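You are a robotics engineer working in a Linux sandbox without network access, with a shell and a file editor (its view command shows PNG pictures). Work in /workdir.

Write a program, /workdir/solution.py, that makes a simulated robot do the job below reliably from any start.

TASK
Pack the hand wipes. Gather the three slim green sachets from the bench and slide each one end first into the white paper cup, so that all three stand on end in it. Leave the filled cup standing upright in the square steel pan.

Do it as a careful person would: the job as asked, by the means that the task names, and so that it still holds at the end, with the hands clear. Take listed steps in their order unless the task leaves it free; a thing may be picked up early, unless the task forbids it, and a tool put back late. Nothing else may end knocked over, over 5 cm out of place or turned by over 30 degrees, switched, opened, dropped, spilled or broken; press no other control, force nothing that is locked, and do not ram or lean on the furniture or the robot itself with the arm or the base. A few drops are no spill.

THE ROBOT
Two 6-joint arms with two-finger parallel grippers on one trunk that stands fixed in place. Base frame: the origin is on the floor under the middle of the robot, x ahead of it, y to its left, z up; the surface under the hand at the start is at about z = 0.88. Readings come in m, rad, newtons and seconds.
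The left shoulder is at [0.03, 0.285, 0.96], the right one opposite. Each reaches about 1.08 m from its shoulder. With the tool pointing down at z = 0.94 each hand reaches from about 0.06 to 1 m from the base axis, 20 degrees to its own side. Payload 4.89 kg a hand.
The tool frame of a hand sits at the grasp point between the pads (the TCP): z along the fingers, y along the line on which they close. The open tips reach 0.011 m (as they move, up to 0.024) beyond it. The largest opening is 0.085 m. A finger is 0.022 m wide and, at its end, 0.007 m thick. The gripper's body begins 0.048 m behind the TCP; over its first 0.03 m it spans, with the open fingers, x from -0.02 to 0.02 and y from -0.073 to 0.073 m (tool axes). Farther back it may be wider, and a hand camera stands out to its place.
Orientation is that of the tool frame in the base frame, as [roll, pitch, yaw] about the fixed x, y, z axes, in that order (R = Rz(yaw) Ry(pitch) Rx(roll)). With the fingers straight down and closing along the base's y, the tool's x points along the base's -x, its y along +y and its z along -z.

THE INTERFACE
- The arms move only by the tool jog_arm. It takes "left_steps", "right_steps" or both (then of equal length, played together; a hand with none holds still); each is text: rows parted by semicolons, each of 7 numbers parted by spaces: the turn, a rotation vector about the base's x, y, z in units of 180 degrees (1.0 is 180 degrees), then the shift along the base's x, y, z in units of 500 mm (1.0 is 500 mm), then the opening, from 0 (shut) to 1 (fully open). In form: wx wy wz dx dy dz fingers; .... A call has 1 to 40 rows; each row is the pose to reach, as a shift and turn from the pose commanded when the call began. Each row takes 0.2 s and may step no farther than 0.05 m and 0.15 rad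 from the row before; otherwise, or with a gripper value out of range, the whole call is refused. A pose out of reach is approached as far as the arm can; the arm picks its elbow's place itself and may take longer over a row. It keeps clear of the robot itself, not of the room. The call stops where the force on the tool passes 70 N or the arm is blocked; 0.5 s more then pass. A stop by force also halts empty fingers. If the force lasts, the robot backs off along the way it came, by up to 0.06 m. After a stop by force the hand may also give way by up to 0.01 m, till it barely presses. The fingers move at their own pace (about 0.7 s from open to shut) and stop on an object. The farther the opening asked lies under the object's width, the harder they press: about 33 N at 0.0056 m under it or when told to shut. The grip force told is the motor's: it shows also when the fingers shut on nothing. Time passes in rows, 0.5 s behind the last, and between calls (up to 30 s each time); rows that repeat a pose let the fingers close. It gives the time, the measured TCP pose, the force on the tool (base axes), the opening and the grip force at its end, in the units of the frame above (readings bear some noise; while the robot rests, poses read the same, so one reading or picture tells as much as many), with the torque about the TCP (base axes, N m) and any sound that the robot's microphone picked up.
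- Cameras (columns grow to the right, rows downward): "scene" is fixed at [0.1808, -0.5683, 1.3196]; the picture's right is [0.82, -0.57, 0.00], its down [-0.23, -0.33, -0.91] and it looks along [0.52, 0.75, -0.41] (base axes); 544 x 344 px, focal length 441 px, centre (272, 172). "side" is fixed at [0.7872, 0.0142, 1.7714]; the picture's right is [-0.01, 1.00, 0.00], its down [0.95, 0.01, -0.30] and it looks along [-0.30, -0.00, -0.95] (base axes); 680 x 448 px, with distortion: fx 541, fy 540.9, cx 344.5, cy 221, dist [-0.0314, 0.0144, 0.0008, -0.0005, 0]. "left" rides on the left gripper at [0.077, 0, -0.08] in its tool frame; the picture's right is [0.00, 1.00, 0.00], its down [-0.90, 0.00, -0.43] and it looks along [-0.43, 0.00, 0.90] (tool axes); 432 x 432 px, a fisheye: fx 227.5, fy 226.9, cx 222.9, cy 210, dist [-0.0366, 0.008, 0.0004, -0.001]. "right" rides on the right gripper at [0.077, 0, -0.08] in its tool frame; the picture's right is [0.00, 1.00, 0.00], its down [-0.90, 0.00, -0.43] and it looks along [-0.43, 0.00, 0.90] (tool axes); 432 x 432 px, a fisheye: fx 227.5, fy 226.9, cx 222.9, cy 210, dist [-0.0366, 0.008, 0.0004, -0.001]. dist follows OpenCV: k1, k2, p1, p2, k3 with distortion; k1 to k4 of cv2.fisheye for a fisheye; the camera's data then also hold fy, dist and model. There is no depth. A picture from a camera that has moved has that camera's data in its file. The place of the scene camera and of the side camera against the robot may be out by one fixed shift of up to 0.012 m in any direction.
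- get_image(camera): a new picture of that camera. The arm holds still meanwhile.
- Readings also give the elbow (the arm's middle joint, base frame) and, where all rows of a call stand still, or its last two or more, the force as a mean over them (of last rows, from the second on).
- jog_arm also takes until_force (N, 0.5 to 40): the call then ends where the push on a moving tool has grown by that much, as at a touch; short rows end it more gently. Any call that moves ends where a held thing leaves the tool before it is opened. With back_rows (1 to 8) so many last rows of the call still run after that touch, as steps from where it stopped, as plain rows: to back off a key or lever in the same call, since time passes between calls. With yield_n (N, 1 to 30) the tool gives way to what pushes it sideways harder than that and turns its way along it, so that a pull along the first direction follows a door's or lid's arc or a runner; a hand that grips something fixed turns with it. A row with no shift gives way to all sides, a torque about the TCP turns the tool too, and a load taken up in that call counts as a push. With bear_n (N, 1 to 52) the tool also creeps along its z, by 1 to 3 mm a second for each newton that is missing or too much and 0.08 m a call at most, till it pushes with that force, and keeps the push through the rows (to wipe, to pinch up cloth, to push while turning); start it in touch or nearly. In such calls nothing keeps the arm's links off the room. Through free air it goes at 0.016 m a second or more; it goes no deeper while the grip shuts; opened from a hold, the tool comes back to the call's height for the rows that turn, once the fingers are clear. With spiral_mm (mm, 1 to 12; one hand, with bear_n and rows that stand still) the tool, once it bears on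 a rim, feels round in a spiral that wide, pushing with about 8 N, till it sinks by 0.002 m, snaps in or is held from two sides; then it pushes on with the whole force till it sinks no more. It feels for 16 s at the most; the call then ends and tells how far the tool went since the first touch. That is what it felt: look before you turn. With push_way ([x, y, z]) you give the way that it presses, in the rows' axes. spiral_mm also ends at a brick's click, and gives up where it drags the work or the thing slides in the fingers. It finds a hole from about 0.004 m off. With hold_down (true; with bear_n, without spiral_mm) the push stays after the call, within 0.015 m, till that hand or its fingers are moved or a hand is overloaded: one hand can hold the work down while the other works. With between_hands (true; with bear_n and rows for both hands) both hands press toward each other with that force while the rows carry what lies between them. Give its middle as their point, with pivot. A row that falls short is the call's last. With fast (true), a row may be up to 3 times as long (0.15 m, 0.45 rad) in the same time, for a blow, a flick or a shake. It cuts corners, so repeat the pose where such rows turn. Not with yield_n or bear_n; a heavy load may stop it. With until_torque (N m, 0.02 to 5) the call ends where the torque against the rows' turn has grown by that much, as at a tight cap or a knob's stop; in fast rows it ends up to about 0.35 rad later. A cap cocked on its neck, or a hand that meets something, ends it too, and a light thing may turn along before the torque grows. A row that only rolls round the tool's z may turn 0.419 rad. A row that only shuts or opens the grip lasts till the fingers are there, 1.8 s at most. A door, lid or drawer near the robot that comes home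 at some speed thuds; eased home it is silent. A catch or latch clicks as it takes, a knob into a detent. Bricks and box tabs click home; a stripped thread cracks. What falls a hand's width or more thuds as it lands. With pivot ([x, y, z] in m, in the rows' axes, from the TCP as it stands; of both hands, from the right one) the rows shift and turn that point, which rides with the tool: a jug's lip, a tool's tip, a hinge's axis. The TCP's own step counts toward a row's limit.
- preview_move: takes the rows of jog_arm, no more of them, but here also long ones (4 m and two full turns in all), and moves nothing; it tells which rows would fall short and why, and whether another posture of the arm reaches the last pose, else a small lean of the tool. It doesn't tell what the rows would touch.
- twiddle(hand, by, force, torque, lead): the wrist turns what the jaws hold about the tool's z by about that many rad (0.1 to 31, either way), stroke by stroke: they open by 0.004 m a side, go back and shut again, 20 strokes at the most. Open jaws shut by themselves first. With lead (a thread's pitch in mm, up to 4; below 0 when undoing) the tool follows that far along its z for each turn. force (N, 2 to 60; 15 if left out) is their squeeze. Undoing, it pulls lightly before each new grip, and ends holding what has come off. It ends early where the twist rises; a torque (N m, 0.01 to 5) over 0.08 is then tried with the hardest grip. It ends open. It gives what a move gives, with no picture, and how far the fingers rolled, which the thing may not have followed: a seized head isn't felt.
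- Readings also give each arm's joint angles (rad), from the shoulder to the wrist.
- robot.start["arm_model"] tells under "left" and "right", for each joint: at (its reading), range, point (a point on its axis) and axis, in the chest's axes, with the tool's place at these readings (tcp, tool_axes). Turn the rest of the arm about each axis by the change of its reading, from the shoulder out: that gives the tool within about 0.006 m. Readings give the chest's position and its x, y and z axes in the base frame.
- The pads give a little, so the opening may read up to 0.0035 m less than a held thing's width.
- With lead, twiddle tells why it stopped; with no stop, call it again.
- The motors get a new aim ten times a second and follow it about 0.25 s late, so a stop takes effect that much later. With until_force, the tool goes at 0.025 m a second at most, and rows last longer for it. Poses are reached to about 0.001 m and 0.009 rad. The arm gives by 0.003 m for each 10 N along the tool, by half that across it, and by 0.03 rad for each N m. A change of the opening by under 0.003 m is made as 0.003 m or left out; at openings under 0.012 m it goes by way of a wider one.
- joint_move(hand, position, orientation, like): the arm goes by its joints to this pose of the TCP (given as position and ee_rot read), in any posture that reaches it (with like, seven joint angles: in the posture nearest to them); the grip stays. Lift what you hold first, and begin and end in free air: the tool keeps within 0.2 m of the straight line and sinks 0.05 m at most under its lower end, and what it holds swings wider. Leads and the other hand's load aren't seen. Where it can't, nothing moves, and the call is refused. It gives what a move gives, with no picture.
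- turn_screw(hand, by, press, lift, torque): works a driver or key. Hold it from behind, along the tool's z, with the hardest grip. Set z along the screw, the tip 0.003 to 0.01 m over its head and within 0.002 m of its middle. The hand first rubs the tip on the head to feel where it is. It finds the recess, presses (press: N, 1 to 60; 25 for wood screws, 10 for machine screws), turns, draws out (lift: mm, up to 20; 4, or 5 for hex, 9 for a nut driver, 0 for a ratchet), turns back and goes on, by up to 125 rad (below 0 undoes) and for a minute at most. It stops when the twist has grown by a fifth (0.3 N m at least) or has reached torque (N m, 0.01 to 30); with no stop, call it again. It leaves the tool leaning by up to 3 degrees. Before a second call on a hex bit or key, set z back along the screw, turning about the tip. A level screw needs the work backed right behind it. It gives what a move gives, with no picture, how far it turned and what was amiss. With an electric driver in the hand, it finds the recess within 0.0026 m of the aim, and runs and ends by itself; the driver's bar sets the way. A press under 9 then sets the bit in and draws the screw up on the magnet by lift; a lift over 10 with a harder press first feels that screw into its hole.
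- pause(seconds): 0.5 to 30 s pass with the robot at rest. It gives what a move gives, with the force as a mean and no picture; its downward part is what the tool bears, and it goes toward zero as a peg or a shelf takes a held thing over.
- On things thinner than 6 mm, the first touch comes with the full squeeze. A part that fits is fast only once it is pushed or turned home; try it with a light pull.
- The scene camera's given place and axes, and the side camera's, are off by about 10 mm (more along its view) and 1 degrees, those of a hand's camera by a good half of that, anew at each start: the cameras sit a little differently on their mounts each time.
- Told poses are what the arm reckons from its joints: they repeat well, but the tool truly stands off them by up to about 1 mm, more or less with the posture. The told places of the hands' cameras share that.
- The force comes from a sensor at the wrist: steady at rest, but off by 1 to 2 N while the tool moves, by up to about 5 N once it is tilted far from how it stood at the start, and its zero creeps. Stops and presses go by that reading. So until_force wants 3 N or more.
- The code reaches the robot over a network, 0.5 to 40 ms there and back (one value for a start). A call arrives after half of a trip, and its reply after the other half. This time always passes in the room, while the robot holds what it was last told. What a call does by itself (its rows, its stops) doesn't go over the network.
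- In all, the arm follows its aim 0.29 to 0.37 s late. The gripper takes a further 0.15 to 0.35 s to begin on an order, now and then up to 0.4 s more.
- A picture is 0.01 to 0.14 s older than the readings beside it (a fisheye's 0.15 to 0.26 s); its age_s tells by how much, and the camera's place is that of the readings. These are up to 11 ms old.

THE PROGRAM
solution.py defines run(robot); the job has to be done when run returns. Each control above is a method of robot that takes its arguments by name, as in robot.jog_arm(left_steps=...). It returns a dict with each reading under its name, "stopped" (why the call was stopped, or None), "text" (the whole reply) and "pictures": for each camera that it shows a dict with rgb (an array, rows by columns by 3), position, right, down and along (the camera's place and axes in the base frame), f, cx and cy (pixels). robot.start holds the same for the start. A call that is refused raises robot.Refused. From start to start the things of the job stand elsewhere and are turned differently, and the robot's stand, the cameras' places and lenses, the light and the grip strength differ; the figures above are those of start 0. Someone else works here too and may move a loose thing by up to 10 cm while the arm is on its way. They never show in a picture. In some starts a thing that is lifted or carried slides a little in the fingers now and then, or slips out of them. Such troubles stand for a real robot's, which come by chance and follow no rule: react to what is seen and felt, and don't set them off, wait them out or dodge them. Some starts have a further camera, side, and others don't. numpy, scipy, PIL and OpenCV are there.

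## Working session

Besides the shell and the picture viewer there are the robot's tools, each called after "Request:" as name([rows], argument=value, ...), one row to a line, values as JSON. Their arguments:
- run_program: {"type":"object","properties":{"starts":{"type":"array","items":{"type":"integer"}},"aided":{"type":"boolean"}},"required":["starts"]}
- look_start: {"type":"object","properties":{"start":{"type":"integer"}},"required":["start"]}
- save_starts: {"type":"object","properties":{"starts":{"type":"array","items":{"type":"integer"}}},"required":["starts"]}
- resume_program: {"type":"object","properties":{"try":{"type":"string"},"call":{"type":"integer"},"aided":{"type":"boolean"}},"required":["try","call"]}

Start 0 reads:
t: 0.0
left_position: [0.5322, 0.1759, 1.1679]
left_ee_rot: [-3.142, 0.0, -3.142]
left_ft_force: [0.0, 0.0, 0.0]
left_moment: [0.0, 0.0, 0.0]
left_gripper_width: 0.0852
left_finger_force: 0.1
left_joint angles: [0.223, 0.056, 0.0, 1.45, 1.504, 1.571, 0.222]
left_elbow: [0.081, 0.4078, 1.3841]
right_position: [0.5139, -0.2226, 1.1996]
right_ee_rot: [3.14, 0.002, 3.14]
right_ft_force: [0.0, 0.0, 0.0]
right_moment: [0.0, 0.0, 0.0]
right_gripper_width: 0.0852
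right_finger_force: 0.1
right_joint angles: [0.136, -0.028, 0.0, 1.452, 1.426, 1.569, 0.136]
right_elbow: [0.047, -0.415, 1.385]
chest position: [-0.0001, -0.0, 0.96]
chest axes: [[1.0, -0.0002, 0.0], [0.0002, 1.0, 0.0], [0.0, 0.0, 1.0]]
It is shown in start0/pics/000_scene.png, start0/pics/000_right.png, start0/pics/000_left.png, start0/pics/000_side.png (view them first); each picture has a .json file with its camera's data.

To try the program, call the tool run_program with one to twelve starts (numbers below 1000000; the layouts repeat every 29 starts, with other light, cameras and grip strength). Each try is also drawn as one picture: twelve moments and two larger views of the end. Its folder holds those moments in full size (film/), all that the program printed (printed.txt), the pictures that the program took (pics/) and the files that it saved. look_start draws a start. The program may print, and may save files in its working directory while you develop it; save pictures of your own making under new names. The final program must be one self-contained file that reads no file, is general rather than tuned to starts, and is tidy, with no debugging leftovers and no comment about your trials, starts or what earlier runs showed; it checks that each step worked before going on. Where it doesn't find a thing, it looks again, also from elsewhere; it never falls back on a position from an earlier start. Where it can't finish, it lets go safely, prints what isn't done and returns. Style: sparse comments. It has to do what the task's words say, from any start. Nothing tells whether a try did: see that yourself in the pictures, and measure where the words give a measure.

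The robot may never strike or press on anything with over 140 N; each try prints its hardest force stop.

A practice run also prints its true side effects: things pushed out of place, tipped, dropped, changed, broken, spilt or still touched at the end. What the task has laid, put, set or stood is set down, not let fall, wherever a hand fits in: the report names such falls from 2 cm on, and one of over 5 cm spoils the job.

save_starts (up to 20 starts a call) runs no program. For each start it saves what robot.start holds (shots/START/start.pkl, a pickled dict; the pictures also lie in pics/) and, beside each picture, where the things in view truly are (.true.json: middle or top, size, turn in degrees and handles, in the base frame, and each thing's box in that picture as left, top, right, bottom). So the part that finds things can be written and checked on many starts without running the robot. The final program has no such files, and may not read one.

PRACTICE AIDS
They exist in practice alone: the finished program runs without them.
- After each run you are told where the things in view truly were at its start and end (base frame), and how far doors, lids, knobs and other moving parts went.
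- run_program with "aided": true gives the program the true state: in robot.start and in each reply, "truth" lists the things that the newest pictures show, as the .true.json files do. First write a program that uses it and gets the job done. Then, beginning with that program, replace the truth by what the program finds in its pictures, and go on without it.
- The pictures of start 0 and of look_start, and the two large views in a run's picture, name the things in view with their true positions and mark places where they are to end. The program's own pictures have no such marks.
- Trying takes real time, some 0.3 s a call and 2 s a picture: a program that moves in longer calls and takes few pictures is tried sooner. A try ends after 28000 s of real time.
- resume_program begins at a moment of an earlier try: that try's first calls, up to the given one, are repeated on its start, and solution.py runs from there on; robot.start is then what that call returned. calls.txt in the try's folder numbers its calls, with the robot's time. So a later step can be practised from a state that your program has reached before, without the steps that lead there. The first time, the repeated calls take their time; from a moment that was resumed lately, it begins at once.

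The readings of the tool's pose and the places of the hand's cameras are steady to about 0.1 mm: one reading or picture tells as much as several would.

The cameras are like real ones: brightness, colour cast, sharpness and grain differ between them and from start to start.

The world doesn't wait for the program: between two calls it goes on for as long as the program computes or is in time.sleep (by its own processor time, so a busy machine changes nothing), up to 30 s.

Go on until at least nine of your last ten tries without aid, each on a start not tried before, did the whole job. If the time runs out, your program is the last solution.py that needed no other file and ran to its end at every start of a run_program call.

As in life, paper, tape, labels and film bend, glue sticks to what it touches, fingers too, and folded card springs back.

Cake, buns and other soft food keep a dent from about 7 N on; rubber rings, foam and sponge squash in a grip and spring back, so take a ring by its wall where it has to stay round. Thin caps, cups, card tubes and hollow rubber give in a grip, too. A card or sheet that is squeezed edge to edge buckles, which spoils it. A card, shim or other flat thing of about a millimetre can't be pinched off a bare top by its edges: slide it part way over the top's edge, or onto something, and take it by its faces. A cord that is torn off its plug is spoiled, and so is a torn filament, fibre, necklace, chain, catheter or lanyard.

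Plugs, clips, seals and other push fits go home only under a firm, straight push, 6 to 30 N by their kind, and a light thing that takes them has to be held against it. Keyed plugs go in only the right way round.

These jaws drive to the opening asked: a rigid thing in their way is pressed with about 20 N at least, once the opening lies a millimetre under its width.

```bash
cd /workdir; ls -la . start0 start0/pics; cat start0/pics/*.json; nproc; free -g; python3 -c "import cv2,scipy,numpy;print(cv2.__version__,scipy.__version__,numpy.__version__)"; pip list 2>/dev/null
```

```text
.:
total 16
drwxr-xr-x  4 agent agent 4096 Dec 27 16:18 .
drwxr-xr-x 22 root  root  4096 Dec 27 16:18 ..
drwxr-xr-x  2 agent agent 4096 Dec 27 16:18 pics
drwxr-xr-x  3 agent agent 4096 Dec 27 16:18 start0

start0:
total 12
drwxr-xr-x 3 agent agent 4096 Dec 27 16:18 .
drwxr-xr-x 4 agent agent 4096 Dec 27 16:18 ..
drwxr-xr-x 2 agent agent 4096 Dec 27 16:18 pics

start0/pics:
total 1444
drwxr-xr-x 2 agent agent   4096 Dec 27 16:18 .
drwxr-xr-x 3 agent agent   4096 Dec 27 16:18 ..
-rw-r--r-- 1 agent agent    267 Jan  1  1970 000_left.json
-rw-r--r-- 1 agent agent 299576 Jan  1  1970 000_left.png
-rw-r--r-- 1 agent agent    270 Jan  1  1970 000_right.json
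-rw-r--r-- 1 agent agent 292279 Jan  1  1970 000_right.png
-rw-r--r-- 1 agent agent    197 Jan  1  1970 000_scene.json
-rw-r--r-- 1 agent agent 338227 Jan  1  1970 000_scene.png
-rw-r--r-- 1 agent agent    274 Jan  1  1970 000_side.json
-rw-r--r-- 1 agent agent 513653 Jan  1  1970 000_side.png
{"position": [0.4544, 0.1755, 1.2482], "right": [0.002, 1.0, 0.0017], "down": [0.9033, -0.0025, 0.429], "along": [0.429, 0.0007, -0.9033], "f": 227.5, "cx": 222.9, "cy": 210.0, "fy": 226.9, "dist": [-0.0366, 0.008, 0.0004, -0.001], "model": "fisheye", "age_s": 0.238}{"position": [0.4366, -0.2225, 1.2792], "right": [0.0021, 1.0, 0.0027], "down": [0.9027, -0.003, 0.4302], "along": [0.4302, 0.0016, -0.9027], "f": 227.5, "cx": 222.9, "cy": 210.0, "fy": 226.9, "dist": [-0.0366, 0.008, 0.0004, -0.001], "model": "fisheye", "age_s": 0.236}{"position": [0.1808, -0.5683, 1.3196], "right": [0.8225, -0.5687, 0.0], "down": [-0.231, -0.334, -0.9138], "along": [0.5197, 0.7517, -0.4061], "f": 440.8, "cx": 272.0, "cy": 172.0, "age_s": 0.074}{"position": [0.7872, 0.0142, 1.7714], "right": [-0.0064, 1.0, 0.0], "down": [0.9541, 0.0061, -0.2993], "along": [-0.2993, -0.0019, -0.9541], "f": 541.0, "cx": 344.5, "cy": 221.0, "fy": 540.9, "dist": [-0.0314, 0.0144, 0.0008, -0.0005, 0], "model": "radial", "age_s": 0.073}2
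               total        used        free      shared  buff/cache   available
Mem:               3           0           3           0           0           3
Swap:              0           0           0
4.12.0 1.16.1 2.3.5
```

View /workdir/start0/pics/000_scene.png

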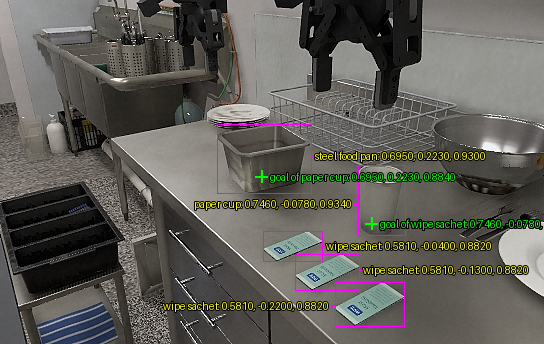

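View /workdir/start0/pics/000_side.png

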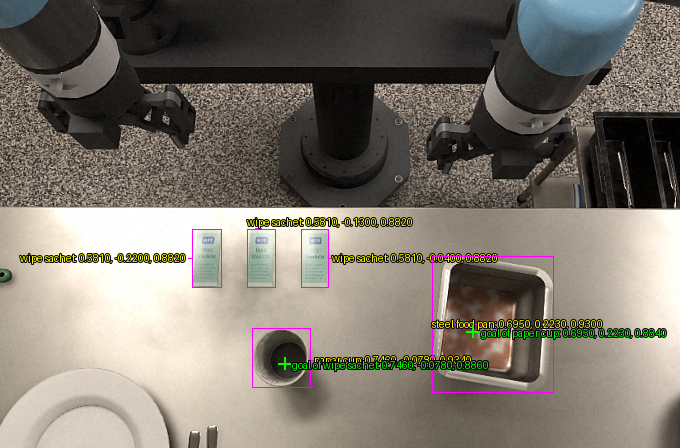

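View /workdir/start0/pics/000_left.png

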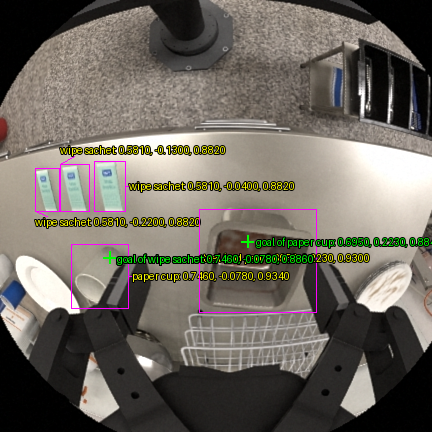

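View /workdir/start0/pics/000_right.png

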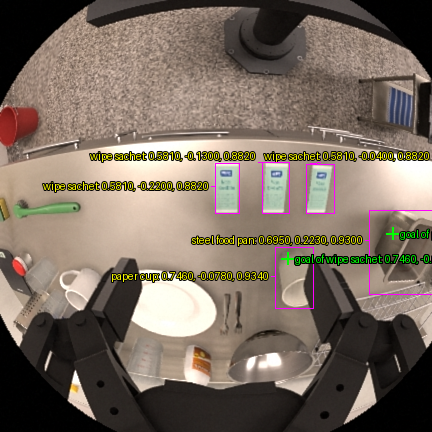

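Request:
save_starts(starts=[0,1,2,3,4,5,6,7,8,9,10,11,12,13,14,15,16,17,18,19])

```text
shots/0: start.pkl, pics/000_scene.true.json, pics/000_right.true.json, pics/000_left.true.json, pics/000_side.true.json
shots/1: start.pkl, pics/000_scene.true.json, pics/000_right.true.json, pics/000_left.true.json, pics/000_side.true.json
shots/2: start.pkl, pics/000_scene.true.json, pics/000_right.true.json, pics/000_left.true.json, pics/000_side.true.json
shots/3: start.pkl, pics/000_scene.true.json, pics/000_right.true.json, pics/000_left.true.json, pics/000_side.true.json
shots/4: start.pkl, pics/000_scene.true.json, pics/000_right.true.json, pics/000_left.true.json, pics/000_side.true.json
shots/5: start.pkl, pics/000_scene.true.json, pics/000_right.true.json, pics/000_left.true.json, pics/000_side.true.json
shots/6: start.pkl, pics/000_scene.true.json, pics/000_right.true.json, pics/000_left.true.json, pics/000_side.true.json
shots/7: start.pkl, pics/000_scene.true.json, pics/000_right.true.json, pics/000_left.true.json, pics/000_side.true.json
shots/8: start.pkl, pics/000_scene.true.json, pics/000_right.true.json, pics/000_left.true.json, pics/000_side.true.json
shots/9: start.pkl, pics/000_scene.true.json, pics/000_right.true.json, pics/000_left.true.json, pics/000_side.true.json
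shots/10: start.pkl, pics/000_scene.true.json, pics/000_right.true.json, pics/000_left.true.json, pics/000_side.true.json
shots/11: start.pkl, pics/000_scene.true.json, pics/000_right.true.json, pics/000_left.true.json, pics/000_side.true.json
shots/12: start.pkl, pics/000_scene.true.json, pics/000_right.true.json, pics/000_left.true.json, pics/000_side.true.json
shots/13: start.pkl, pics/000_scene.true.json, pics/000_right.true.json, pics/000_left.true.json, pics/000_side.true.json
shots/14: start.pkl, pics/000_scene.true.json, pics/000_right.true.json, pics/000_left.true.json, pics/000_side.true.json
shots/15: start.pkl, pics/000_scene.true.json, pics/000_right.true.json, pics/000_left.true.json, pics/000_side.true.json
shots/16: start.pkl, pics/000_scene.true.json, pics/000_right.true.json, pics/000_left.true.json, pics/000_side.true.json
shots/17: start.pkl, pics/000_scene.true.json, pics/000_right.true.json, pics/000_left.true.json, pics/000_side.true.json
shots/18: start.pkl, pics/000_scene.true.json, pics/000_right.true.json, pics/000_left.true.json, pics/000_side.true.json
shots/19: start.pkl, pics/000_scene.true.json, pics/000_right.true.json, pics/000_left.true.json, pics/000_side.true.json
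```

```bash
cd /workdir; ls -R shots | head -40; ls pics | head; cat shots/0/pics/*.true.json | head -150
```

```text
shots:
0
1
10
11
12
13
14
15
16
17
18
19
2
3
4
5
6
7
8
9

shots/0:
pics
start.pkl

shots/0/pics:
000_left.json
000_left.png
000_left.true.json
000_right.json
000_right.png
000_right.true.json
000_scene.json
000_scene.png
000_scene.true.json
000_side.json
000_side.png
000_side.true.json

{"time_s": 0.0, "things": [{"name": "wipe sachet", "centre": [0.581, -0.22, 0.882], "size": [0.041, 0.004, 0.098], "yaw": -90.0, "tilt": 90, "foot_top_z": [0.88, 0.884], "box": [35, 168, 59, 211]}, {"name": "wipes cup", "top": [0.746, -0.078, 0.886], "size": [0.039, 0.039], "yaw": 63.0}, {"name": "wipe sachet", "centre": [0.581, -0.04, 0.882], "size": [0.041, 0.004, 0.098], "yaw": -90.0, "tilt": 90, "foot_top_z": [0.88, 0.884], "box": [94, 161, 125, 211]}, {"name": "wipe sachet", "centre": [0.581, -0.13, 0.882], "size": [0.041, 0.004, 0.098], "yaw": -90.0, "tilt": 90, "foot_top_z": [0.88, 0.884], "box": [60, 164, 89, 211]}, {"name": "paper cup", "centre": [0.746, -0.078, 0.934], "size": [0.075, 0.075, 0.108], "yaw": 63.0, "tilt": 0, "foot_top_z": [0.88, 0.988], "box": [71, 244, 128, 308]}, {"name": "steel pan", "top": [0.695, 0.223, 0.884], "size": [0.126, 0.112], "yaw": -9.0}, {"name": "steel food pan", "centre": [0.695, 0.223, 0.93], "size": [0.156, 0.142, 0.1], "yaw": -9.0, "tilt": 0, "foot_top_z": [0.88, 0.98], "box": [199, 209, 316, 312]}]}{"time_s": 0.0, "things": [{"name": "wipe sachet", "centre": [0.581, -0.22, 0.882], "size": [0.041, 0.004, 0.098], "yaw": -90.0, "tilt": 90, "foot_top_z": [0.88, 0.884], "box": [215, 163, 239, 213]}, {"name": "wipes cup", "top": [0.746, -0.078, 0.886], "size": [0.039, 0.039], "yaw": 63.0}, {"name": "wipe sachet", "centre": [0.581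, -0.04, 0.882], "size": [0.041, 0.004, 0.098], "yaw": -90.0, "tilt": 90, "foot_top_z": [0.88, 0.884], "box": [306, 164, 334, 213]}, {"name": "wipe sachet", "centre": [0.581, -0.13, 0.882], "size": [0.041, 0.004, 0.098], "yaw": -90.0, "tilt": 90, "foot_top_z": [0.88, 0.884], "box": [262, 162, 289, 213]}, {"name": "paper cup", "centre": [0.746, -0.078, 0.934], "size": [0.075, 0.075, 0.108], "yaw": 63.0, "tilt": 0, "foot_top_z": [0.88, 0.988], "box": [275, 247, 313, 308]}, {"name": "steel pan", "top": [0.695, 0.223, 0.884], "size": [0.126, 0.112], "yaw": -9.0}, {"name": "steel food pan", "centre": [0.695, 0.223, 0.93], "size": [0.156, 0.142, 0.1], "yaw": -9.0, "tilt": 0, "foot_top_z": [0.88, 0.98], "box": [369, 210, 445, 294]}]}{"time_s": 0.0, "things": [{"name": "wipe sachet", "centre": [0.581, -0.22, 0.882], "size": [0.041, 0.004, 0.098], "yaw": -90.0, "tilt": 90, "foot_top_z": [0.88, 0.884], "box": [335, 282, 404, 326]}, {"name": "wipes cup", "top": [0.746, -0.078, 0.886], "size": [0.039, 0.039], "yaw": 63.0}, {"name": "wipe sachet", "centre": [0.581, -0.04, 0.882], "size": [0.041, 0.004, 0.098], "yaw": -90.0, "tilt": 90, "foot_top_z": [0.88, 0.884], "box": [263, 231, 322, 261]}, {"name": "wipe sachet", "centre": [0.581, -0.13, 0.882], "size": [0.041, 0.004, 0.098], "yaw": -90.0, "tilt": 90, "foot_top_z": [0.88, 0.884], "box": [295, 254, 359, 290]}, {"name": "paper cup", "centre": [0.746, -0.078, 0.934], "size": [0.075, 0.075, 0.108], "yaw": 63.0, "tilt": 0, "foot_top_z": [0.88, 0.988], "box": [358, 165, 405, 235]}, {"name": "steel pan", "top": [0.695, 0.223, 0.884], "size": [0.126, 0.112], "yaw": -9.0}, {"name": "steel food pan", "centre": [0.695, 0.223, 0.93], "size": [0.156, 0.142, 0.1], "yaw": -9.0, "tilt": 0, "foot_top_z": [0.88, 0.98], "box": [217, 124, 311, 193]}]}{"time_s":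 0.0, "things": [{"name": "wipe sachet", "centre": [0.581, -0.22, 0.882], "size": [0.041, 0.004, 0.098], "yaw": -90.0, "tilt": 90, "foot_top_z": [0.88, 0.884], "box": [192, 229, 221, 287]}, {"name": "wipes cup", "top": [0.746, -0.078, 0.886], "size": [0.039, 0.039], "yaw": 63.0}, {"name": "wipe sachet", "centre": [0.581, -0.04, 0.882], "size": [0.041, 0.004, 0.098], "yaw": -90.0, "tilt": 90, "foot_top_z": [0.88, 0.884], "box": [301, 229, 328, 287]}, {"name": "wipe sachet", "centre": [0.581, -0.13, 0.882], "size": [0.041, 0.004, 0.098], "yaw": -90.0, "tilt": 90, "foot_top_z": [0.88, 0.884], "box": [247, 229, 275, 287]}, {"name": "paper cup", "centre": [0.746, -0.078, 0.934], "size": [0.075, 0.075, 0.108], "yaw": 63.0, "tilt": 0, "foot_top_z": [0.88, 0.988], "box": [252, 328, 310, 387]}, {"name": "steel pan", "top": [0.695, 0.223, 0.884], "size": [0.126, 0.112], "yaw": -9.0}, {"name": "steel food pan", "centre": [0.695, 0.223, 0.93], "size": [0.156, 0.142, 0.1], "yaw": -9.0, "tilt": 0, "foot_top_z": [0.88, 0.98], "box": [432, 256, 553, 392]}]}
```

Request:
save_starts(starts=[20,21,22,23,24,25,26,27,28,29,30,31,32,33,34,35,36,37,38,39])

```text
shots/20: start.pkl, pics/000_scene.true.json, pics/000_right.true.json, pics/000_left.true.json, pics/000_side.true.json
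shots/21: start.pkl, pics/000_scene.true.json, pics/000_right.true.json, pics/000_left.true.json, pics/000_side.true.json
shots/22: start.pkl, pics/000_scene.true.json, pics/000_right.true.json, pics/000_left.true.json, pics/000_side.true.json
shots/23: start.pkl, pics/000_scene.true.json, pics/000_right.true.json, pics/000_left.true.json, pics/000_side.true.json
shots/24: start.pkl, pics/000_scene.true.json, pics/000_right.true.json, pics/000_left.true.json, pics/000_side.true.json
shots/25: start.pkl, pics/000_scene.true.json, pics/000_right.true.json, pics/000_left.true.json, pics/000_side.true.json
shots/26: start.pkl, pics/000_scene.true.json, pics/000_right.true.json, pics/000_left.true.json, pics/000_side.true.json
shots/27: start.pkl, pics/000_scene.true.json, pics/000_right.true.json, pics/000_left.true.json, pics/000_side.true.json
shots/28: start.pkl, pics/000_scene.true.json, pics/000_right.true.json, pics/000_left.true.json, pics/000_side.true.json
shots/29: start.pkl, pics/000_scene.true.json, pics/000_right.true.json, pics/000_left.true.json, pics/000_side.true.json
shots/30: start.pkl, pics/000_scene.true.json, pics/000_right.true.json, pics/000_left.true.json, pics/000_side.true.json
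shots/31: start.pkl, pics/000_scene.true.json, pics/000_right.true.json, pics/000_left.true.json, pics/000_side.true.json
shots/32: start.pkl, pics/000_scene.true.json, pics/000_right.true.json, pics/000_left.true.json, pics/000_side.true.json
shots/33: start.pkl, pics/000_scene.true.json, pics/000_right.true.json, pics/000_left.true.json, pics/000_side.true.json
shots/34: start.pkl, pics/000_scene.true.json, pics/000_right.true.json, pics/000_left.true.json, pics/000_side.true.json
shots/35: start.pkl, pics/000_scene.true.json, pics/000_right.true.json, pics/000_left.true.json, pics/000_side.true.json
shots/36: start.pkl, pics/000_scene.true.json, pics/000_right.true.json, pics/000_left.true.json, pics/000_side.true.json
shots/37: start.pkl, pics/000_scene.true.json, pics/000_right.true.json, pics/000_left.true.json, pics/000_side.true.json
shots/38: start.pkl, pics/000_scene.true.json, pics/000_right.true.json, pics/000_left.true.json, pics/000_side.true.json
shots/39: start.pkl, pics/000_scene.true.json, pics/000_right.true.json, pics/000_left.true.json, pics/000_side.true.json
```

```bash
cd /workdir; cat > summ.py <<'E'
import json,glob,pickle,os,sys
import numpy as np
for s in sorted(int(x) for x in os.listdir('shots')):
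    st=pickle.load(open(f'shots/{s}/start.pkl','rb'))
    things={}
    for f in glob.glob(f'shots/{s}/pics/*.true.json'):
        for t in json.load(open(f))['things']:
            things[(t['name'],tuple(t.get('centre',t.get('top'))))]=t
    print(s,list(st['pictures']),np.round(st['left_position'],3),np.round(st['right_position'],3), st['chest position'])
    for k,t in sorted(things.items()):
        print('    ',k[0],k[1],t['size'],t['yaw'],t.get('tilt'),t.get('foot_top_z'))
E
python3 summ.py | head -250; python3 -c "
import pickle
st=pickle.load(open('shots/0/start.pkl','rb'))
for k,v in st.items():
    if k!='pictures': print(k,repr(v))
for k,v in st['pictures'].items(): print(k,{a:(b if a!='rgb' else b.shape) for a,b in v.items()})
"
```

```text
0 ['scene', 'right', 'left', 'side'] [0.532 0.176 1.168] [ 0.514 -0.223  1.2  ] [-0.0001, -0.0, 0.96]
     paper cup (0.746, -0.078, 0.934) [0.075, 0.075, 0.108] 63.0 0 [0.88, 0.988]
     steel food pan (0.695, 0.223, 0.93) [0.156, 0.142, 0.1] -9.0 0 [0.88, 0.98]
     steel pan (0.695, 0.223, 0.884) [0.126, 0.112] -9.0 None None
     wipe sachet (0.581, -0.22, 0.882) [0.041, 0.004, 0.098] -90.0 90 [0.88, 0.884]
     wipe sachet (0.581, -0.13, 0.882) [0.041, 0.004, 0.098] -90.0 90 [0.88, 0.884]
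     wipe sachet (0.581, -0.04, 0.882) [0.041, 0.004, 0.098] -90.0 90 [0.88, 0.884]
     wipes cup (0.746, -0.078, 0.886) [0.039, 0.039] 63.0 None None
1 ['scene', 'right', 'left', 'side'] [0.516 0.216 1.18 ] [ 0.51  -0.232  1.161] [-0.0001, -0.0001, 0.96]
     paper cup (0.811, 0.084, 0.934) [0.075, 0.075, 0.108] -29.0 0 [0.88, 0.988]
     steel food pan (0.637, 0.189, 0.93) [0.156, 0.142, 0.1] -91.0 0 [0.88, 0.98]
     steel pan (0.637, 0.189, 0.884) [0.126, 0.112] -91.0 None None
     wipe sachet (0.581, -0.17, 0.882) [0.041, 0.004, 0.098] -90.0 90 [0.88, 0.884]
     wipe sachet (0.581, -0.08, 0.882) [0.041, 0.004, 0.098] -90.0 90 [0.88, 0.884]
     wipe sachet (0.581, 0.01, 0.882) [0.041, 0.004, 0.098] -90.0 90 [0.88, 0.884]
     wipes cup (0.811, 0.084, 0.886) [0.039, 0.039] -29.0 None None
2 ['scene', 'right', 'left', 'side'] [0.516 0.309 1.121] [ 0.608 -0.227  1.143] [0.0001, 0.0001, 0.96]
     paper cup (0.99, 0.072, 0.934) [0.075, 0.075, 0.108] -79.0 0 [0.88, 0.988]
     steel food pan (0.734, 0.295, 0.93) [0.156, 0.142, 0.1] 24.0 0 [0.88, 0.98]
     steel pan (0.734, 0.295, 0.884) [0.126, 0.112] 24.0 None None
     wipe sachet (0.681, -0.17, 0.882) [0.041, 0.004, 0.098] -90.0 90 [0.88, 0.884]
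     wipe sachet (0.681, -0.08, 0.882) [0.041, 0.004, 0.098] -90.0 90 [0.88, 0.884]
     wipe sachet (0.681, 0.01, 0.882) [0.041, 0.004, 0.098] -90.0 90 [0.88, 0.884]
     wipes cup (0.99, 0.072, 0.886) [0.039, 0.039] -79.0 None None
3 ['scene', 'right', 'left', 'side'] [0.553 0.333 1.1  ] [ 0.468 -0.077  1.193] [0.0001, -0.0, 0.9602]
     paper cup (0.836, 0.27, 0.934) [0.075, 0.075, 0.108] -171.0 0 [0.88, 0.988]
     steel food pan (0.776, 0.429, 0.93) [0.156, 0.142, 0.1] -103.0 0 [0.88, 0.98]
     steel pan (0.776, 0.429, 0.884) [0.126, 0.112] -103.0 None None
stopped None
text 't: 0.0\nleft_position: [0.5322, 0.1759, 1.1679]\nleft_ee_rot: [-3.142, 0.0, -3.142]\nleft_ft_force: [0.0, 0.0, 0.0]\nleft_moment: [0.0, 0.0, 0.0]\nleft_gripper_width: 0.0852\nleft_finger_force: 0.1\nleft_joint angles: [0.223, 0.056, 0.0, 1.45, 1.504, 1.571, 0.222]\nleft_elbow: [0.081, 0.4078, 1.3841]\nright_position: [0.5139, -0.2226, 1.1996]\nright_ee_rot: [3.14, 0.002, 3.14]\nright_ft_force: [0.0, 0.0, 0.0]\nright_moment: [0.0, 0.0, 0.0]\nright_gripper_width: 0.0852\nright_finger_force: 0.1\nright_joint angles: [0.136, -0.028, 0.0, 1.452, 1.426, 1.569, 0.136]\nright_elbow: [0.047, -0.415, 1.385]\nchest position: [-0.0001, -0.0, 0.96]\nchest axes: [[1.0, -0.0002, 0.0], [0.0002, 1.0, 0.0], [0.0, 0.0, 1.0]]'
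t 0.0
left_position [0.5322, 0.1759, 1.1679]
left_ee_rot [-3.142, 0.0, -3.142]
left_ft_force [0.0, 0.0, 0.0]
left_moment [0.0, 0.0, 0.0]
left_gripper_width 0.0852
left_finger_force 0.1
left_joint angles [0.223, 0.056, 0.0, 1.45, 1.504, 1.571, 0.222]
left_elbow [0.081, 0.4078, 1.3841]
right_position [0.5139, -0.2226, 1.1996]
right_ee_rot [3.14, 0.002, 3.14]
right_ft_force [0.0, 0.0, 0.0]
right_moment [0.0, 0.0, 0.0]
right_gripper_width 0.0852
right_finger_force 0.1
right_joint angles [0.136, -0.028, 0.0, 1.452, 1.426, 1.569, 0.136]
right_elbow [0.047, -0.415, 1.385]
chest position [-0.0001, -0.0, 0.96]
chest axes [[1.0, -0.0002, 0.0], [0.0002, 1.0, 0.0], [0.0, 0.0, 1.0]]
arm_model {'left': {'at': [0.22253, 0.05515, 0.0, 1.45019, 1.50517, 1.5708, 0.22218], 'range': [[-2.96706, 2.96706], [-1.65806, 1.95477], [0.0, 0.0], [0.03491, 2.86234], [-1.15192, 4.76475], [-2.96706, 2.96706], [-3.05433, 3.05433]], 'point': [[0.06, 0.42, 0.0], [0.0295, 0.2854, 0.0], [0.0295, 0.2854, 0.0], [0.0813, 0.408, 0.4244], [0.4628, 0.3216, 0.45], [0.4348, 0.1978, 0.45], [0.5323, 0.1757, 0.35]], 'axis': [[0.0, 0.0, -1.0], [0.2208, 0.9753, 0.0], [0.0, 0.0, 0.0], [0.2208, 0.9753, 0.0], [-0.2208, -0.9753, 0.0], [0.9753, -0.2208, -0.0001], [0.0001, 0.0, 1.0]], 'slides': [False, False, False, False, False, False, False], 'tcp': [0.5323, 0.1757, 0.208], 'tool_axes': [[-1.0, 0.0004, 0.0001], [0.0004, 1.0, 0.0], [-0.0001, 0.0, -1.0]]}, 'right': {'at': [0.13579, -0.0274, 0.0, 1.45264, 1.42663, 1.56975, 0.13666], 'range': [[-2.96706, 2.96706], [-1.65806, 1.95477], [0.0, 0.0], [0.03491, 2.86234], [-1.15192, 4.76475], [-2.96706, 2.96706], [-3.05433, 3.05433]], 'point': [[0.06, -0.42, 0.0], [0.0413, -0.2833, 0.0], [0.0413, -0.2833, 0.0], [0.0476, -0.4146, 0.4248], [0.4318, -0.3621, 0.4816], [0.4147, -0.2363, 0.4816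], [0.5138, -0.2226, 0.3818]], 'axis': [[0.0, 0.0, 1.0], [-0.1354, 0.9908, 0.0], [0.0, 0.0, 0.0], [-0.1354, 0.9908, 0.0], [0.1354, -0.9908, 0.0], [-0.9908, -0.1354, -0.0012], [0.001, 0.0012, -1.0]], 'slides': [False, False, False, False, False, False, False], 'tcp': [0.514, -0.2225, 0.2397], 'tool_axes': [[-1.0, 0.0009, -0.001], [0.0009, 1.0, 0.0012], [0.001, 0.0012, -1.0]]}}
scene {'position': array([ 0.1808, -0.5683,  1.3196]), 'right': array([ 0.8225, -0.5687,  0.    ]), 'down': array([-0.231 , -0.334 , -0.9138]), 'along': array([ 0.5197,  0.7517, -0.4061]), 'f': 440.8, 'cx': 272.0, 'cy': 172.0, 'age_s': 0.074, 'rgb': (344, 544, 3)}
right {'position': array([ 0.4366, -0.2225,  1.2792]), 'right': array([0.0021, 1.    , 0.0027]), 'down': array([ 0.9027, -0.003 ,  0.4302]), 'along': array([ 0.4302,  0.0016, -0.9027]), 'f': 227.5, 'cx': 222.9, 'cy': 210.0, 'fy': 226.9, 'dist': array([-0.0366,  0.008 ,  0.0004, -0.001 ]), 'model': 'fisheye', 'age_s': 0.236, 'rgb': (432, 432, 3)}
left {'position': array([0.4544, 0.1755, 1.2482]), 'right': array([0.002 , 1.    , 0.0017]), 'down': array([ 0.9033, -0.0025,  0.429 ]), 'along': array([ 4.290e-01,  7.000e-04, -9.033e-01]), 'f': 227.5, 'cx': 222.9, 'cy': 210.0, 'fy': 226.9, 'dist': array([-0.0366,  0.008 ,  0.0004, -0.001 ]), 'model': 'fisheye', 'age_s': 0.238, 'rgb': (432, 432, 3)}
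side {'position': array([0.7872, 0.0142, 1.7714]), 'right': array([-0.0064,  1.    ,  0.    ]), 'down': array([ 0.9541,  0.0061, -0.2993]), 'along': array([-0.2993, -0.0019, -0.9541]), 'f': 541.0, 'cx': 344.5, 'cy': 221.0, 'fy': 540.9, 'dist': array([-0.0314,  0.0144,  0.0008, -0.0005,  0.    ]), 'model': 'radial', 'age_s': 0.073, 'rgb': (448, 680, 3)}Traceback (most recent call last):
  File "/workdir/summ.py", line 11, in <module>
    print('    ',k[0],k[1],t['size'],t['yaw'],t.get('tilt'),t.get('foot_top_z'))
                           ~^^^^^^^^
KeyError: 'size'
```

```bash
cd /workdir; cat > summ.py <<'E'
import json,glob,pickle,os,sys
import numpy as np
for s in sorted(int(x) for x in os.listdir('shots')):
    st=pickle.load(open(f'shots/{s}/start.pkl','rb'))
    things={}
    for f in glob.glob(f'shots/{s}/pics/*.true.json'):
        for t in json.load(open(f))['things']:
            c=t.get('centre',t.get('top'))
            if 'size' not in t or c is None: 
                things[(t['name'],(0,))]=t; continue
            things[(t['name'],tuple(c))]=t
    print(s,'side' in st['pictures'],np.round(st['left_position'],2),np.round(st['right_position'],2), end=' ')
    for k,t in sorted(things.items()):
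        if k[0] in('steel pan','wipes cup'): continue
        if 'size' not in t: print('\n   ??',t); continue
        print('|',k[0][:5],*k[1],t['yaw'],'' if t['size'] in ([0.075,0.075,0.108],[0.156,0.142,0.1],[0.041,0.004,0.098]) else t['size'],end='')
    print()
E
python3 summ.py
```

```text
0 True [0.53 0.18 1.17] [ 0.51 -0.22  1.2 ] | paper 0.746 -0.078 0.934 63.0 | steel 0.695 0.223 0.93 -9.0 | wipe  0.581 -0.22 0.882 -90.0 | wipe  0.581 -0.13 0.882 -90.0 | wipe  0.581 -0.04 0.882 -90.0 
1 True [0.52 0.22 1.18] [ 0.51 -0.23  1.16] | paper 0.811 0.084 0.934 -29.0 | steel 0.637 0.189 0.93 -91.0 | wipe  0.581 -0.17 0.882 -90.0 | wipe  0.581 -0.08 0.882 -90.0 | wipe  0.581 0.01 0.882 -90.0 
2 True [0.52 0.31 1.12] [ 0.61 -0.23  1.14] | paper 0.99 0.072 0.934 -79.0 | steel 0.734 0.295 0.93 24.0 | wipe  0.681 -0.17 0.882 -90.0 | wipe  0.681 -0.08 0.882 -90.0 | wipe  0.681 0.01 0.882 -90.0 
3 True [0.55 0.33 1.1 ] [ 0.47 -0.08  1.19] | paper 0.836 0.27 0.934 -171.0 | steel 0.776 0.429 0.93 -103.0 
   ?? {'name': 'top utensil cabinet drawer', 'centre': [0.788, 0.315, 0.749], 'handles': [[0.542, 0.315, 0.765]], 'moves': 'slides', 'axis': [-1.0, 0.0, 0.0], 'now': 0.0, 'shut_open': [0.0, 0.475], 'box': [153, 141, 265, 153]}
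| wipe  0.631 -0.12 0.882 -90.0 | wipe  0.631 -0.03 0.882 -90.0 | wipe  0.631 0.06 0.882 -90.0 
4 True [0.57 0.28 1.13] [ 0.52 -0.2   1.2 ] | paper 0.812 0.038 0.934 83.0 | steel 0.723 0.275 0.93 -168.0 
   ?? {'name': 'top utensil cabinet drawer', 'centre': [0.788, 0.315, 0.749], 'handles': [[0.542, 0.315, 0.765]], 'moves': 'slides', 'axis': [-1.0, 0.0, 0.0], 'now': 0.0, 'shut_open': [0.0, 0.475], 'box': [190, 131, 290, 141]}
| wipe  0.631 -0.12 0.882 -90.0 | wipe  0.631 -0.03 0.882 -90.0 | wipe  0.631 0.06 0.882 -90.0 
5 True [0.62 0.3  1.14] [ 0.5  -0.25  1.17] | paper 0.779 0.022 0.934 -46.0 | steel 0.632 0.296 0.93 174.0 
   ?? {'name': 'top utensil cabinet drawer', 'centre': [0.738, 0.215, 0.749], 'handles': [[0.492, 0.215, 0.765]], 'moves': 'slides', 'axis': [-1.0, 0.0, 0.0], 'now': 0.0, 'shut_open': [0.0, 0.475]}
| wipe  0.581 -0.22 0.882 -90.0 | wipe  0.581 -0.13 0.882 -90.0 | wipe  0.581 -0.04 0.882 -90.0 
6 True [0.51 0.23 1.14] [ 0.59 -0.21  1.15] | paper 0.791 -0.087 0.934 46.0 | steel 0.73 0.364 0.93 155.0 | wipe  0.631 -0.17 0.882 -90.0 | wipe  0.631 -0.08 0.882 -90.0 | wipe  0.631 0.01 0.882 -90.0 
7 True [0.62 0.31 1.13] [ 0.63 -0.36  1.12] | dinne 0.945 -0.33 0.892 -90.0 [0.27, 0.266, 0.025]| dish  0.665 -0.62 0.9 -90.0 [0.25, 0.05, 0.039]| mug 0.87 -0.55 0.927 -130.0 [0.116, 0.078, 0.095]| paper 0.798 -0.082 0.934 12.0 | steel 0.639 0.271 0.93 -8.0 
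   ?? {'name': 'supplies cabinet drawer', 'centre': [0.787, -0.265, 0.744], 'handles': [[0.542, -0.265, 0.762]], 'moves': 'slides', 'axis': [-1.0, 0.0, 0.0], 'now': 0.0, 'shut_open': [0.0, 0.475], 'box': [1, 133, 40, 147]}

   ?? {'name': 'top utensil cabinet drawer', 'centre': [0.788, 0.265, 0.749], 'handles': [[0.542, 0.265, 0.765]], 'moves': 'slides', 'axis': [-1.0, 0.0, 0.0], 'now': 0.0, 'shut_open': [0.0, 0.475], 'box': [152, 108, 255, 113]}
| wipe  0.631 -0.17 0.882 -90.0 | wipe  0.631 -0.08 0.882 -90.0 | wipe  0.631 0.01 0.882 -90.0 
8 True [0.53 0.2  1.17] [ 0.53 -0.2   1.19] | paper 0.923 -0.019 0.934 -99.0 | steel 0.634 0.293 0.93 -105.0 | wipe  0.631 -0.22 0.882 -90.0 | wipe  0.631 -0.13 0.882 -90.0 | wipe  0.631 -0.04 0.882 -90.0 
9 True [0.52 0.21 1.14] [ 0.59 -0.14  1.1 ] | dinne 0.945 -0.28 0.892 -90.0 [0.27, 0.266, 0.025]| paper 0.858 0.029 0.934 -25.0 | steel 0.727 0.35 0.93 -63.0 
   ?? {'name': 'supplies cabinet drawer', 'centre': [0.787, -0.215, 0.744], 'handles': [[0.542, -0.215, 0.762]], 'moves': 'slides', 'axis': [-1.0, 0.0, 0.0], 'now': 0.0, 'shut_open': [0.0, 0.475], 'box': [35, 163, 90, 179]}
| wipe  0.631 -0.12 0.882 -90.0 | wipe  0.631 -0.03 0.882 -90.0 | wipe  0.631 0.06 0.882 -90.0 
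10 True [0.49 0.27 1.12] [ 0.51 -0.22  1.13] | paper 0.782 -0.059 0.934 -81.0 | steel 0.646 0.468 0.93 179.0 
   ?? {'name': 'supplies cabinet drawer', 'centre': [0.737, -0.215, 0.744], 'handles': [[0.492, -0.215, 0.762]], 'moves': 'slides', 'axis': [-1.0, 0.0, 0.0], 'now': 0.0, 'shut_open': [0.0, 0.475], 'box': [15, 154, 63, 171]}

   ?? {'name': 'top utensil cabinet drawer', 'centre': [0.738, 0.315, 0.749], 'handles': [[0.492, 0.315, 0.765]], 'moves': 'slides', 'axis': [-1.0, 0.0, 0.0], 'now': 0.0, 'shut_open': [0.0, 0.475], 'box': [192, 142, 295, 153]}
| wipe  0.581 -0.12 0.882 -90.0 | wipe  0.581 -0.03 0.882 -90.0 | wipe  0.581 0.06 0.882 -90.0 
11 True [0.51 0.24 1.15] [ 0.52 -0.2   1.19] | paper 0.889 0.002 0.934 -94.0 | steel 0.786 0.324 0.93 127.0 | wipe  0.631 -0.17 0.882 -90.0 | wipe  0.631 -0.08 0.882 -90.0 | wipe  0.631 0.01 0.882 -90.0 
12 True [0.49 0.27 1.12] [ 0.47 -0.09  1.18] | paper 0.811 0.163 0.934 62.0 | steel 0.649 0.261 0.93 -111.0 
   ?? {'name': 'top utensil cabinet drawer', 'centre': [0.738, 0.315, 0.749], 'handles': [[0.492, 0.315, 0.765]], 'moves': 'slides', 'axis': [-1.0, 0.0, 0.0], 'now': 0.0, 'shut_open': [0.0, 0.475], 'box': [194, 147, 299, 160]}
| wipe  0.581 -0.12 0.882 -90.0 | wipe  0.581 -0.03 0.882 -90.0 | wipe  0.581 0.06 0.882 -90.0 
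13 True [0.58 0.33 1.16] [ 0.47 -0.08  1.16] | paper 0.797 0.156 0.934 -80.0 | steel 0.722 0.41 0.93 73.0 | wipe  0.631 -0.12 0.882 -90.0 | wipe  0.631 -0.03 0.882 -90.0 | wipe  0.631 0.06 0.882 -90.0 
14 True [0.49 0.26 1.2 ] [ 0.53 -0.18  1.19] | paper 0.851 0.158 0.934 -101.0 | steel 0.659 0.292 0.93 -11.0 | wipe  0.681 -0.12 0.882 -90.0 | wipe  0.681 -0.03 0.882 -90.0 | wipe  0.681 0.06 0.882 -90.0 
15 True [0.57 0.27 1.15] [ 0.46 -0.1   1.18] | paper 0.835 0.161 0.934 -124.0 | steel 0.596 0.304 0.93 97.0 | wipe  0.631 -0.17 0.882 -90.0 | wipe  0.631 -0.08 0.882 -90.0 | wipe  0.631 0.01 0.882 -90.0 
16 True [0.53 0.19 1.11] [ 0.53 -0.17  1.13] | paper 0.933 -0.056 0.934 -116.0 | steel 0.715 0.403 0.93 164.0 | wipe  0.631 -0.17 0.882 -90.0 | wipe  0.631 -0.08 0.882 -90.0 | wipe  0.631 0.01 0.882 -90.0 
17 True [0.46 0.12 1.2 ] [ 0.58 -0.27  1.16] | dinne 0.895 -0.33 0.892 -90.0 [0.27, 0.266, 0.025]| mug 0.82 -0.55 0.927 -130.0 [0.116, 0.078, 0.095]| paper 0.744 -0.088 0.934 89.0 | steel 0.707 0.175 0.93 112.0 
   ?? {'name': 'supplies cabinet drawer', 'centre': [0.737, -0.265, 0.744], 'handles': [[0.492, -0.265, 0.762]], 'moves': 'slides', 'axis': [-1.0, 0.0, 0.0], 'now': 0.0, 'shut_open': [0.0, 0.475], 'box': [53, 161, 111, 176]}
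| wipe  0.581 -0.17 0.882 -90.0 | wipe  0.581 -0.08 0.882 -90.0 | wipe  0.581 0.01 0.882 -90.0 
18 True [0.49 0.26 1.2 ] [ 0.55 -0.12  1.13] | paper 0.935 0.074 0.934 146.0 | steel 0.619 0.355 0.93 140.0 | wipe  0.631 -0.12 0.882 -90.0 | wipe  0.631 -0.03 0.882 -90.0 | wipe  0.631 0.06 0.882 -90.0 
19 True [0.53 0.18 1.17] [ 0.47 -0.3   1.14] | paper 0.913 -0.08 0.934 59.0 | steel 0.716 0.161 0.93 -79.0 | wipe  0.631 -0.22 0.882 -90.0 | wipe  0.631 -0.13 0.882 -90.0 | wipe  0.631 -0.04 0.882 -90.0 
20 True [0.52 0.2  1.13] [ 0.54 -0.15  1.17] | paper 0.846 0.062 0.934 -21.0 | steel 0.693 0.385 0.93 -154.0 | wipe  0.631 -0.17 0.882 -90.0 | wipe  0.631 -0.08 0.882 -90.0 | wipe  0.631 0.01 0.882 -90.0 
21 True [0.58 0.22 1.14] [ 0.54 -0.16  1.18] | paper 0.839 0.115 0.934 -9.0 | steel 0.623 0.163 0.93 32.0 
   ?? {'name': 'top utensil cabinet drawer', 'centre': [0.788, 0.265, 0.749], 'handles': [[0.542, 0.265, 0.765]], 'moves': 'slides', 'axis': [-1.0, 0.0, 0.0], 'now': 0.0, 'shut_open': [0.0, 0.475], 'box': [195, 126, 294, 134]}
| wipe  0.631 -0.17 0.882 -90.0 | wipe  0.631 -0.08 0.882 -90.0 | wipe  0.631 0.01 0.882 -90.0 
22 True [0.48 0.28 1.19] [ 0.53 -0.19  1.17] | paper 0.801 0.124 0.934 65.0 | steel 0.735 0.272 0.93 8.0 | wipe  0.631 -0.17 0.882 -90.0 | wipe  0.631 -0.08 0.882 -90.0 | wipe  0.631 0.01 0.882 -90.0 
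23 True [0.54 0.26 1.18] [ 0.51 -0.22  1.17] | paper 0.793 -0.041 0.934 54.0 | steel 0.612 0.245 0.93 167.0 | wipe  0.631 -0.22 0.882 -90.0 | wipe  0.631 -0.13 0.882 -90.0 | wipe  0.631 -0.04 0.882 -90.0 
24 True [0.51 0.22 1.15] [ 0.51 -0.24  1.2 ] | paper 0.805 -0.123 0.934 -143.0 | steel 0.767 0.306 0.93 -115.0 | wipe  0.631 -0.22 0.882 -90.0 | wipe  0.631 -0.13 0.882 -90.0 | wipe  0.631 -0.04 0.882 -90.0 
25 True [0.55 0.28 1.14] [ 0.53 -0.17  1.16] | paper 0.844 0.152 0.934 -10.0 | steel 0.628 0.146 0.93 -57.0 | wipe  0.631 -0.17 0.882 -90.0 | wipe  0.631 -0.08 0.882 -90.0 | wipe  0.631 0.01 0.882 -90.0 
26 True [0.52 0.2  1.18] [ 0.52 -0.21  1.17] | paper 0.821 0.149 0.934 -143.0 | steel 0.733 0.323 0.93 93.0 | wipe  0.631 -0.22 0.882 -90.0 | wipe  0.631 -0.13 0.882 -90.0 | wipe  0.631 -0.04 0.882 -90.0 
27 True [0.51 0.24 1.18] [ 0.54 -0.15  1.18] | paper 0.839 0.092 0.934 127.0 | steel 0.741 0.299 0.93 -15.0 | wipe  0.631 -0.17 0.882 -90.0 | wipe  0.631 -0.08 0.882 -90.0 | wipe  0.631 0.01 0.882 -90.0 
28 True [0.49 0.27 1.15] [ 0.6  -0.26  1.15] | paper 0.902 -0.059 0.934 -100.0 | steel 0.7 0.41 0.93 34.0 | wipe  0.681 -0.17 0.882 -90.0 | wipe  0.681 -0.08 0.882 -90.0 | wipe  0.681 0.01 0.882 -90.0 
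29 True [0.54 0.15 1.16] [ 0.55 -0.29  1.18] | paper 0.746 -0.078 0.934 63.0 | steel 0.695 0.223 0.93 -9.0 | wipe  0.581 -0.22 0.882 -90.0 | wipe  0.581 -0.13 0.882 -90.0 | wipe  0.581 -0.04 0.882 -90.0 
30 True [0.5  0.26 1.17] [ 0.51 -0.23  1.14] | paper 0.811 0.084 0.934 -29.0 | steel 0.637 0.189 0.93 -91.0 | wipe  0.581 -0.17 0.882 -90.0 | wipe  0.581 -0.08 0.882 -90.0 | wipe  0.581 0.01 0.882 -90.0 
31 True [0.59 0.32 1.13] [ 0.58 -0.27  1.17] | paper 0.99 0.072 0.934 -79.0 | steel 0.734 0.295 0.93 24.0 | wipe  0.681 -0.17 0.882 -90.0 | wipe  0.681 -0.08 0.882 -90.0 | wipe  0.681 0.01 0.882 -90.0 
32 True [0.45 0.34 1.15] [ 0.54 -0.16  1.12] | paper 0.836 0.27 0.934 -171.0 | steel 0.776 0.429 0.93 -103.0 | wipe  0.631 -0.12 0.882 -90.0 | wipe  0.631 -0.03 0.882 -90.0 | wipe  0.631 0.06 0.882 -90.0 
33 True [0.51 0.23 1.15] [ 0.46 -0.12  1.18] | paper 0.812 0.038 0.934 83.0 | steel 0.723 0.275 0.93 -167.0 | wipe  0.631 -0.12 0.882 -90.0 | wipe  0.631 -0.03 0.882 -90.0 | wipe  0.631 0.06 0.882 -90.0 
34 True [0.53 0.18 1.11] [ 0.49 -0.26  1.19] | paper 0.779 0.022 0.934 -46.0 | steel 0.632 0.296 0.93 174.0 
   ?? {'name': 'top utensil cabinet drawer', 'centre': [0.738, 0.215, 0.749], 'handles': [[0.492, 0.215, 0.765]], 'moves': 'slides', 'axis': [-1.0, 0.0, 0.0], 'now': 0.0, 'shut_open': [0.0, 0.475], 'box': [185, 127, 293, 136]}
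| wipe  0.581 -0.22 0.882 -90.0 | wipe  0.581 -0.13 0.882 -90.0 | wipe  0.581 -0.04 0.882 -90.0 
35 True [0.5  0.25 1.1 ] [ 0.52 -0.21  1.13] | paper 0.791 -0.087 0.934 46.0 | steel 0.73 0.364 0.93 155.0 | wipe  0.631 -0.17 0.882 -90.0 | wipe  0.631 -0.08 0.882 -90.0 | wipe  0.631 0.01 0.882 -90.0 
36 True [0.52 0.22 1.19] [ 0.6  -0.25  1.12] | dinne 0.945 -0.33 0.892 -90.0 [0.27, 0.266, 0.025]| mug 0.87 -0.55 0.927 -130.0 [0.116, 0.078, 0.095]| paper 0.798 -0.082 0.934 12.0 | steel 0.639 0.271 0.93 -8.0 
   ?? {'name': 'supplies cabinet drawer', 'centre': [0.787, -0.265, 0.744], 'handles': [[0.542, -0.265, 0.762]], 'moves': 'slides', 'axis': [-1.0, 0.0, 0.0], 'now': 0.0, 'shut_open': [0.0, 0.475], 'box': [33, 160, 81, 174]}
| wipe  0.631 -0.17 0.882 -90.0 | wipe  0.631 -0.08 0.882 -90.0 | wipe  0.631 0.01 0.882 -90.0 
37 True [0.5  0.25 1.14] [ 0.64 -0.31  1.1 ] | dinne 0.945 -0.38 0.892 -90.0 [0.27, 0.266, 0.025]| dish  0.665 -0.67 0.9 -90.0 [0.25, 0.05, 0.039]| fork 0.992 -0.188 0.883 -88.0 [0.022, 0.006, 0.195]| fork 1.0 -0.222 0.883 -93.0 [0.022, 0.006, 0.195]| mug 0.87 -0.6 0.927 -130.0 [0.116, 0.078, 0.095]| paper 0.923 -0.019 0.934 -99.0 | steel 0.634 0.293 0.93 -105.0 
   ?? {'name': 'supplies cabinet drawer', 'centre': [0.787, -0.315, 0.744], 'handles': [[0.542, -0.315, 0.762]], 'moves': 'slides', 'axis': [-1.0, 0.0, 0.0], 'now': 0.0, 'shut_open': [0.0, 0.475], 'box': [0, 169, 114, 191]}
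| wipe  0.631 -0.22 0.882 -90.0 | wipe  0.631 -0.13 0.882 -90.0 | wipe  0.631 -0.04 0.882 -90.0 
38 True [0.59 0.26 1.1 ] [ 0.53 -0.19  1.13] | paper 0.858 0.029 0.934 -25.0 | steel 0.727 0.35 0.93 -63.0 
   ?? {'name': 'top utensil cabinet drawer', 'centre': [0.788, 0.315, 0.749], 'handles': [[0.542, 0.315, 0.765]], 'moves': 'slides', 'axis': [-1.0, 0.0, 0.0], 'now': 0.0, 'shut_open': [0.0, 0.475], 'box': [195, 124, 303, 133]}
| wipe  0.631 -0.12 0.882 -90.0 | wipe  0.631 -0.03 0.882 -90.0 | wipe  0.631 0.06 0.882 -90.0 
39 True [0.61 0.27 1.14] [ 0.52 -0.21  1.17] | paper 0.782 -0.059 0.934 -81.0 | steel 0.646 0.468 0.93 179.0 
   ?? {'name': 'top utensil cabinet drawer', 'centre': [0.738, 0.315, 0.749], 'handles': [[0.492, 0.315, 0.765]], 'moves': 'slides', 'axis': [-1.0, 0.0, 0.0], 'now': 0.0, 'shut_open': [0.0, 0.475]}
| wipe  0.581 -0.12 0.882 -90.0 | wipe  0.581 -0.03 0.882 -90.0 | wipe  0.581 0.06 0.882 -90.0 
```

```bash
cd /workdir; mkdir -p v; cat > mont.py <<'E'
import cv2,numpy as np,sys
def mont(ims,n,out):
    h=max(i.shape[0] for i in ims); w=max(i.shape[1] for i in ims)
    rows=(len(ims)+n-1)//n
    M=np.zeros((rows*h,n*w,3),np.uint8)
    for k,i in enumerate(ims):
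        M[k//n*h:k//n*h+i.shape[0],k%n*w:k%n*w+i.shape[1]]=i
    cv2.imwrite(out,M)
if __name__=='__main__':
    out=sys.argv[1];n=int(sys.argv[2]);sc=float(sys.argv[3])
    ims=[]
    for f in sys.argv[4:]:
        i=cv2.imread(f); i=cv2.resize(i,None,fx=sc,fy=sc,interpolation=cv2.INTER_CUBIC if sc>1 else cv2.INTER_AREA)
        cv2.putText(i,f[-28:],(3,12),0,0.4,(0,255,255),1); ims.append(i)
    mont(ims,n,out)
E
python3 mont.py v/a.png 3 1 shots/{0,1,2,3,7,10,12,17,21}/pics/000_scene.png; python3 mont.py v/b.png 3 0.9 shots/{0,1,2,3,7,10,12,17,21}/pics/000_side.png;  python3 mont.py v/c.png 4 1 shots/{0,1,2,3,7,21}/pics/000_{right,left}.png
```

```text
(no output)
```

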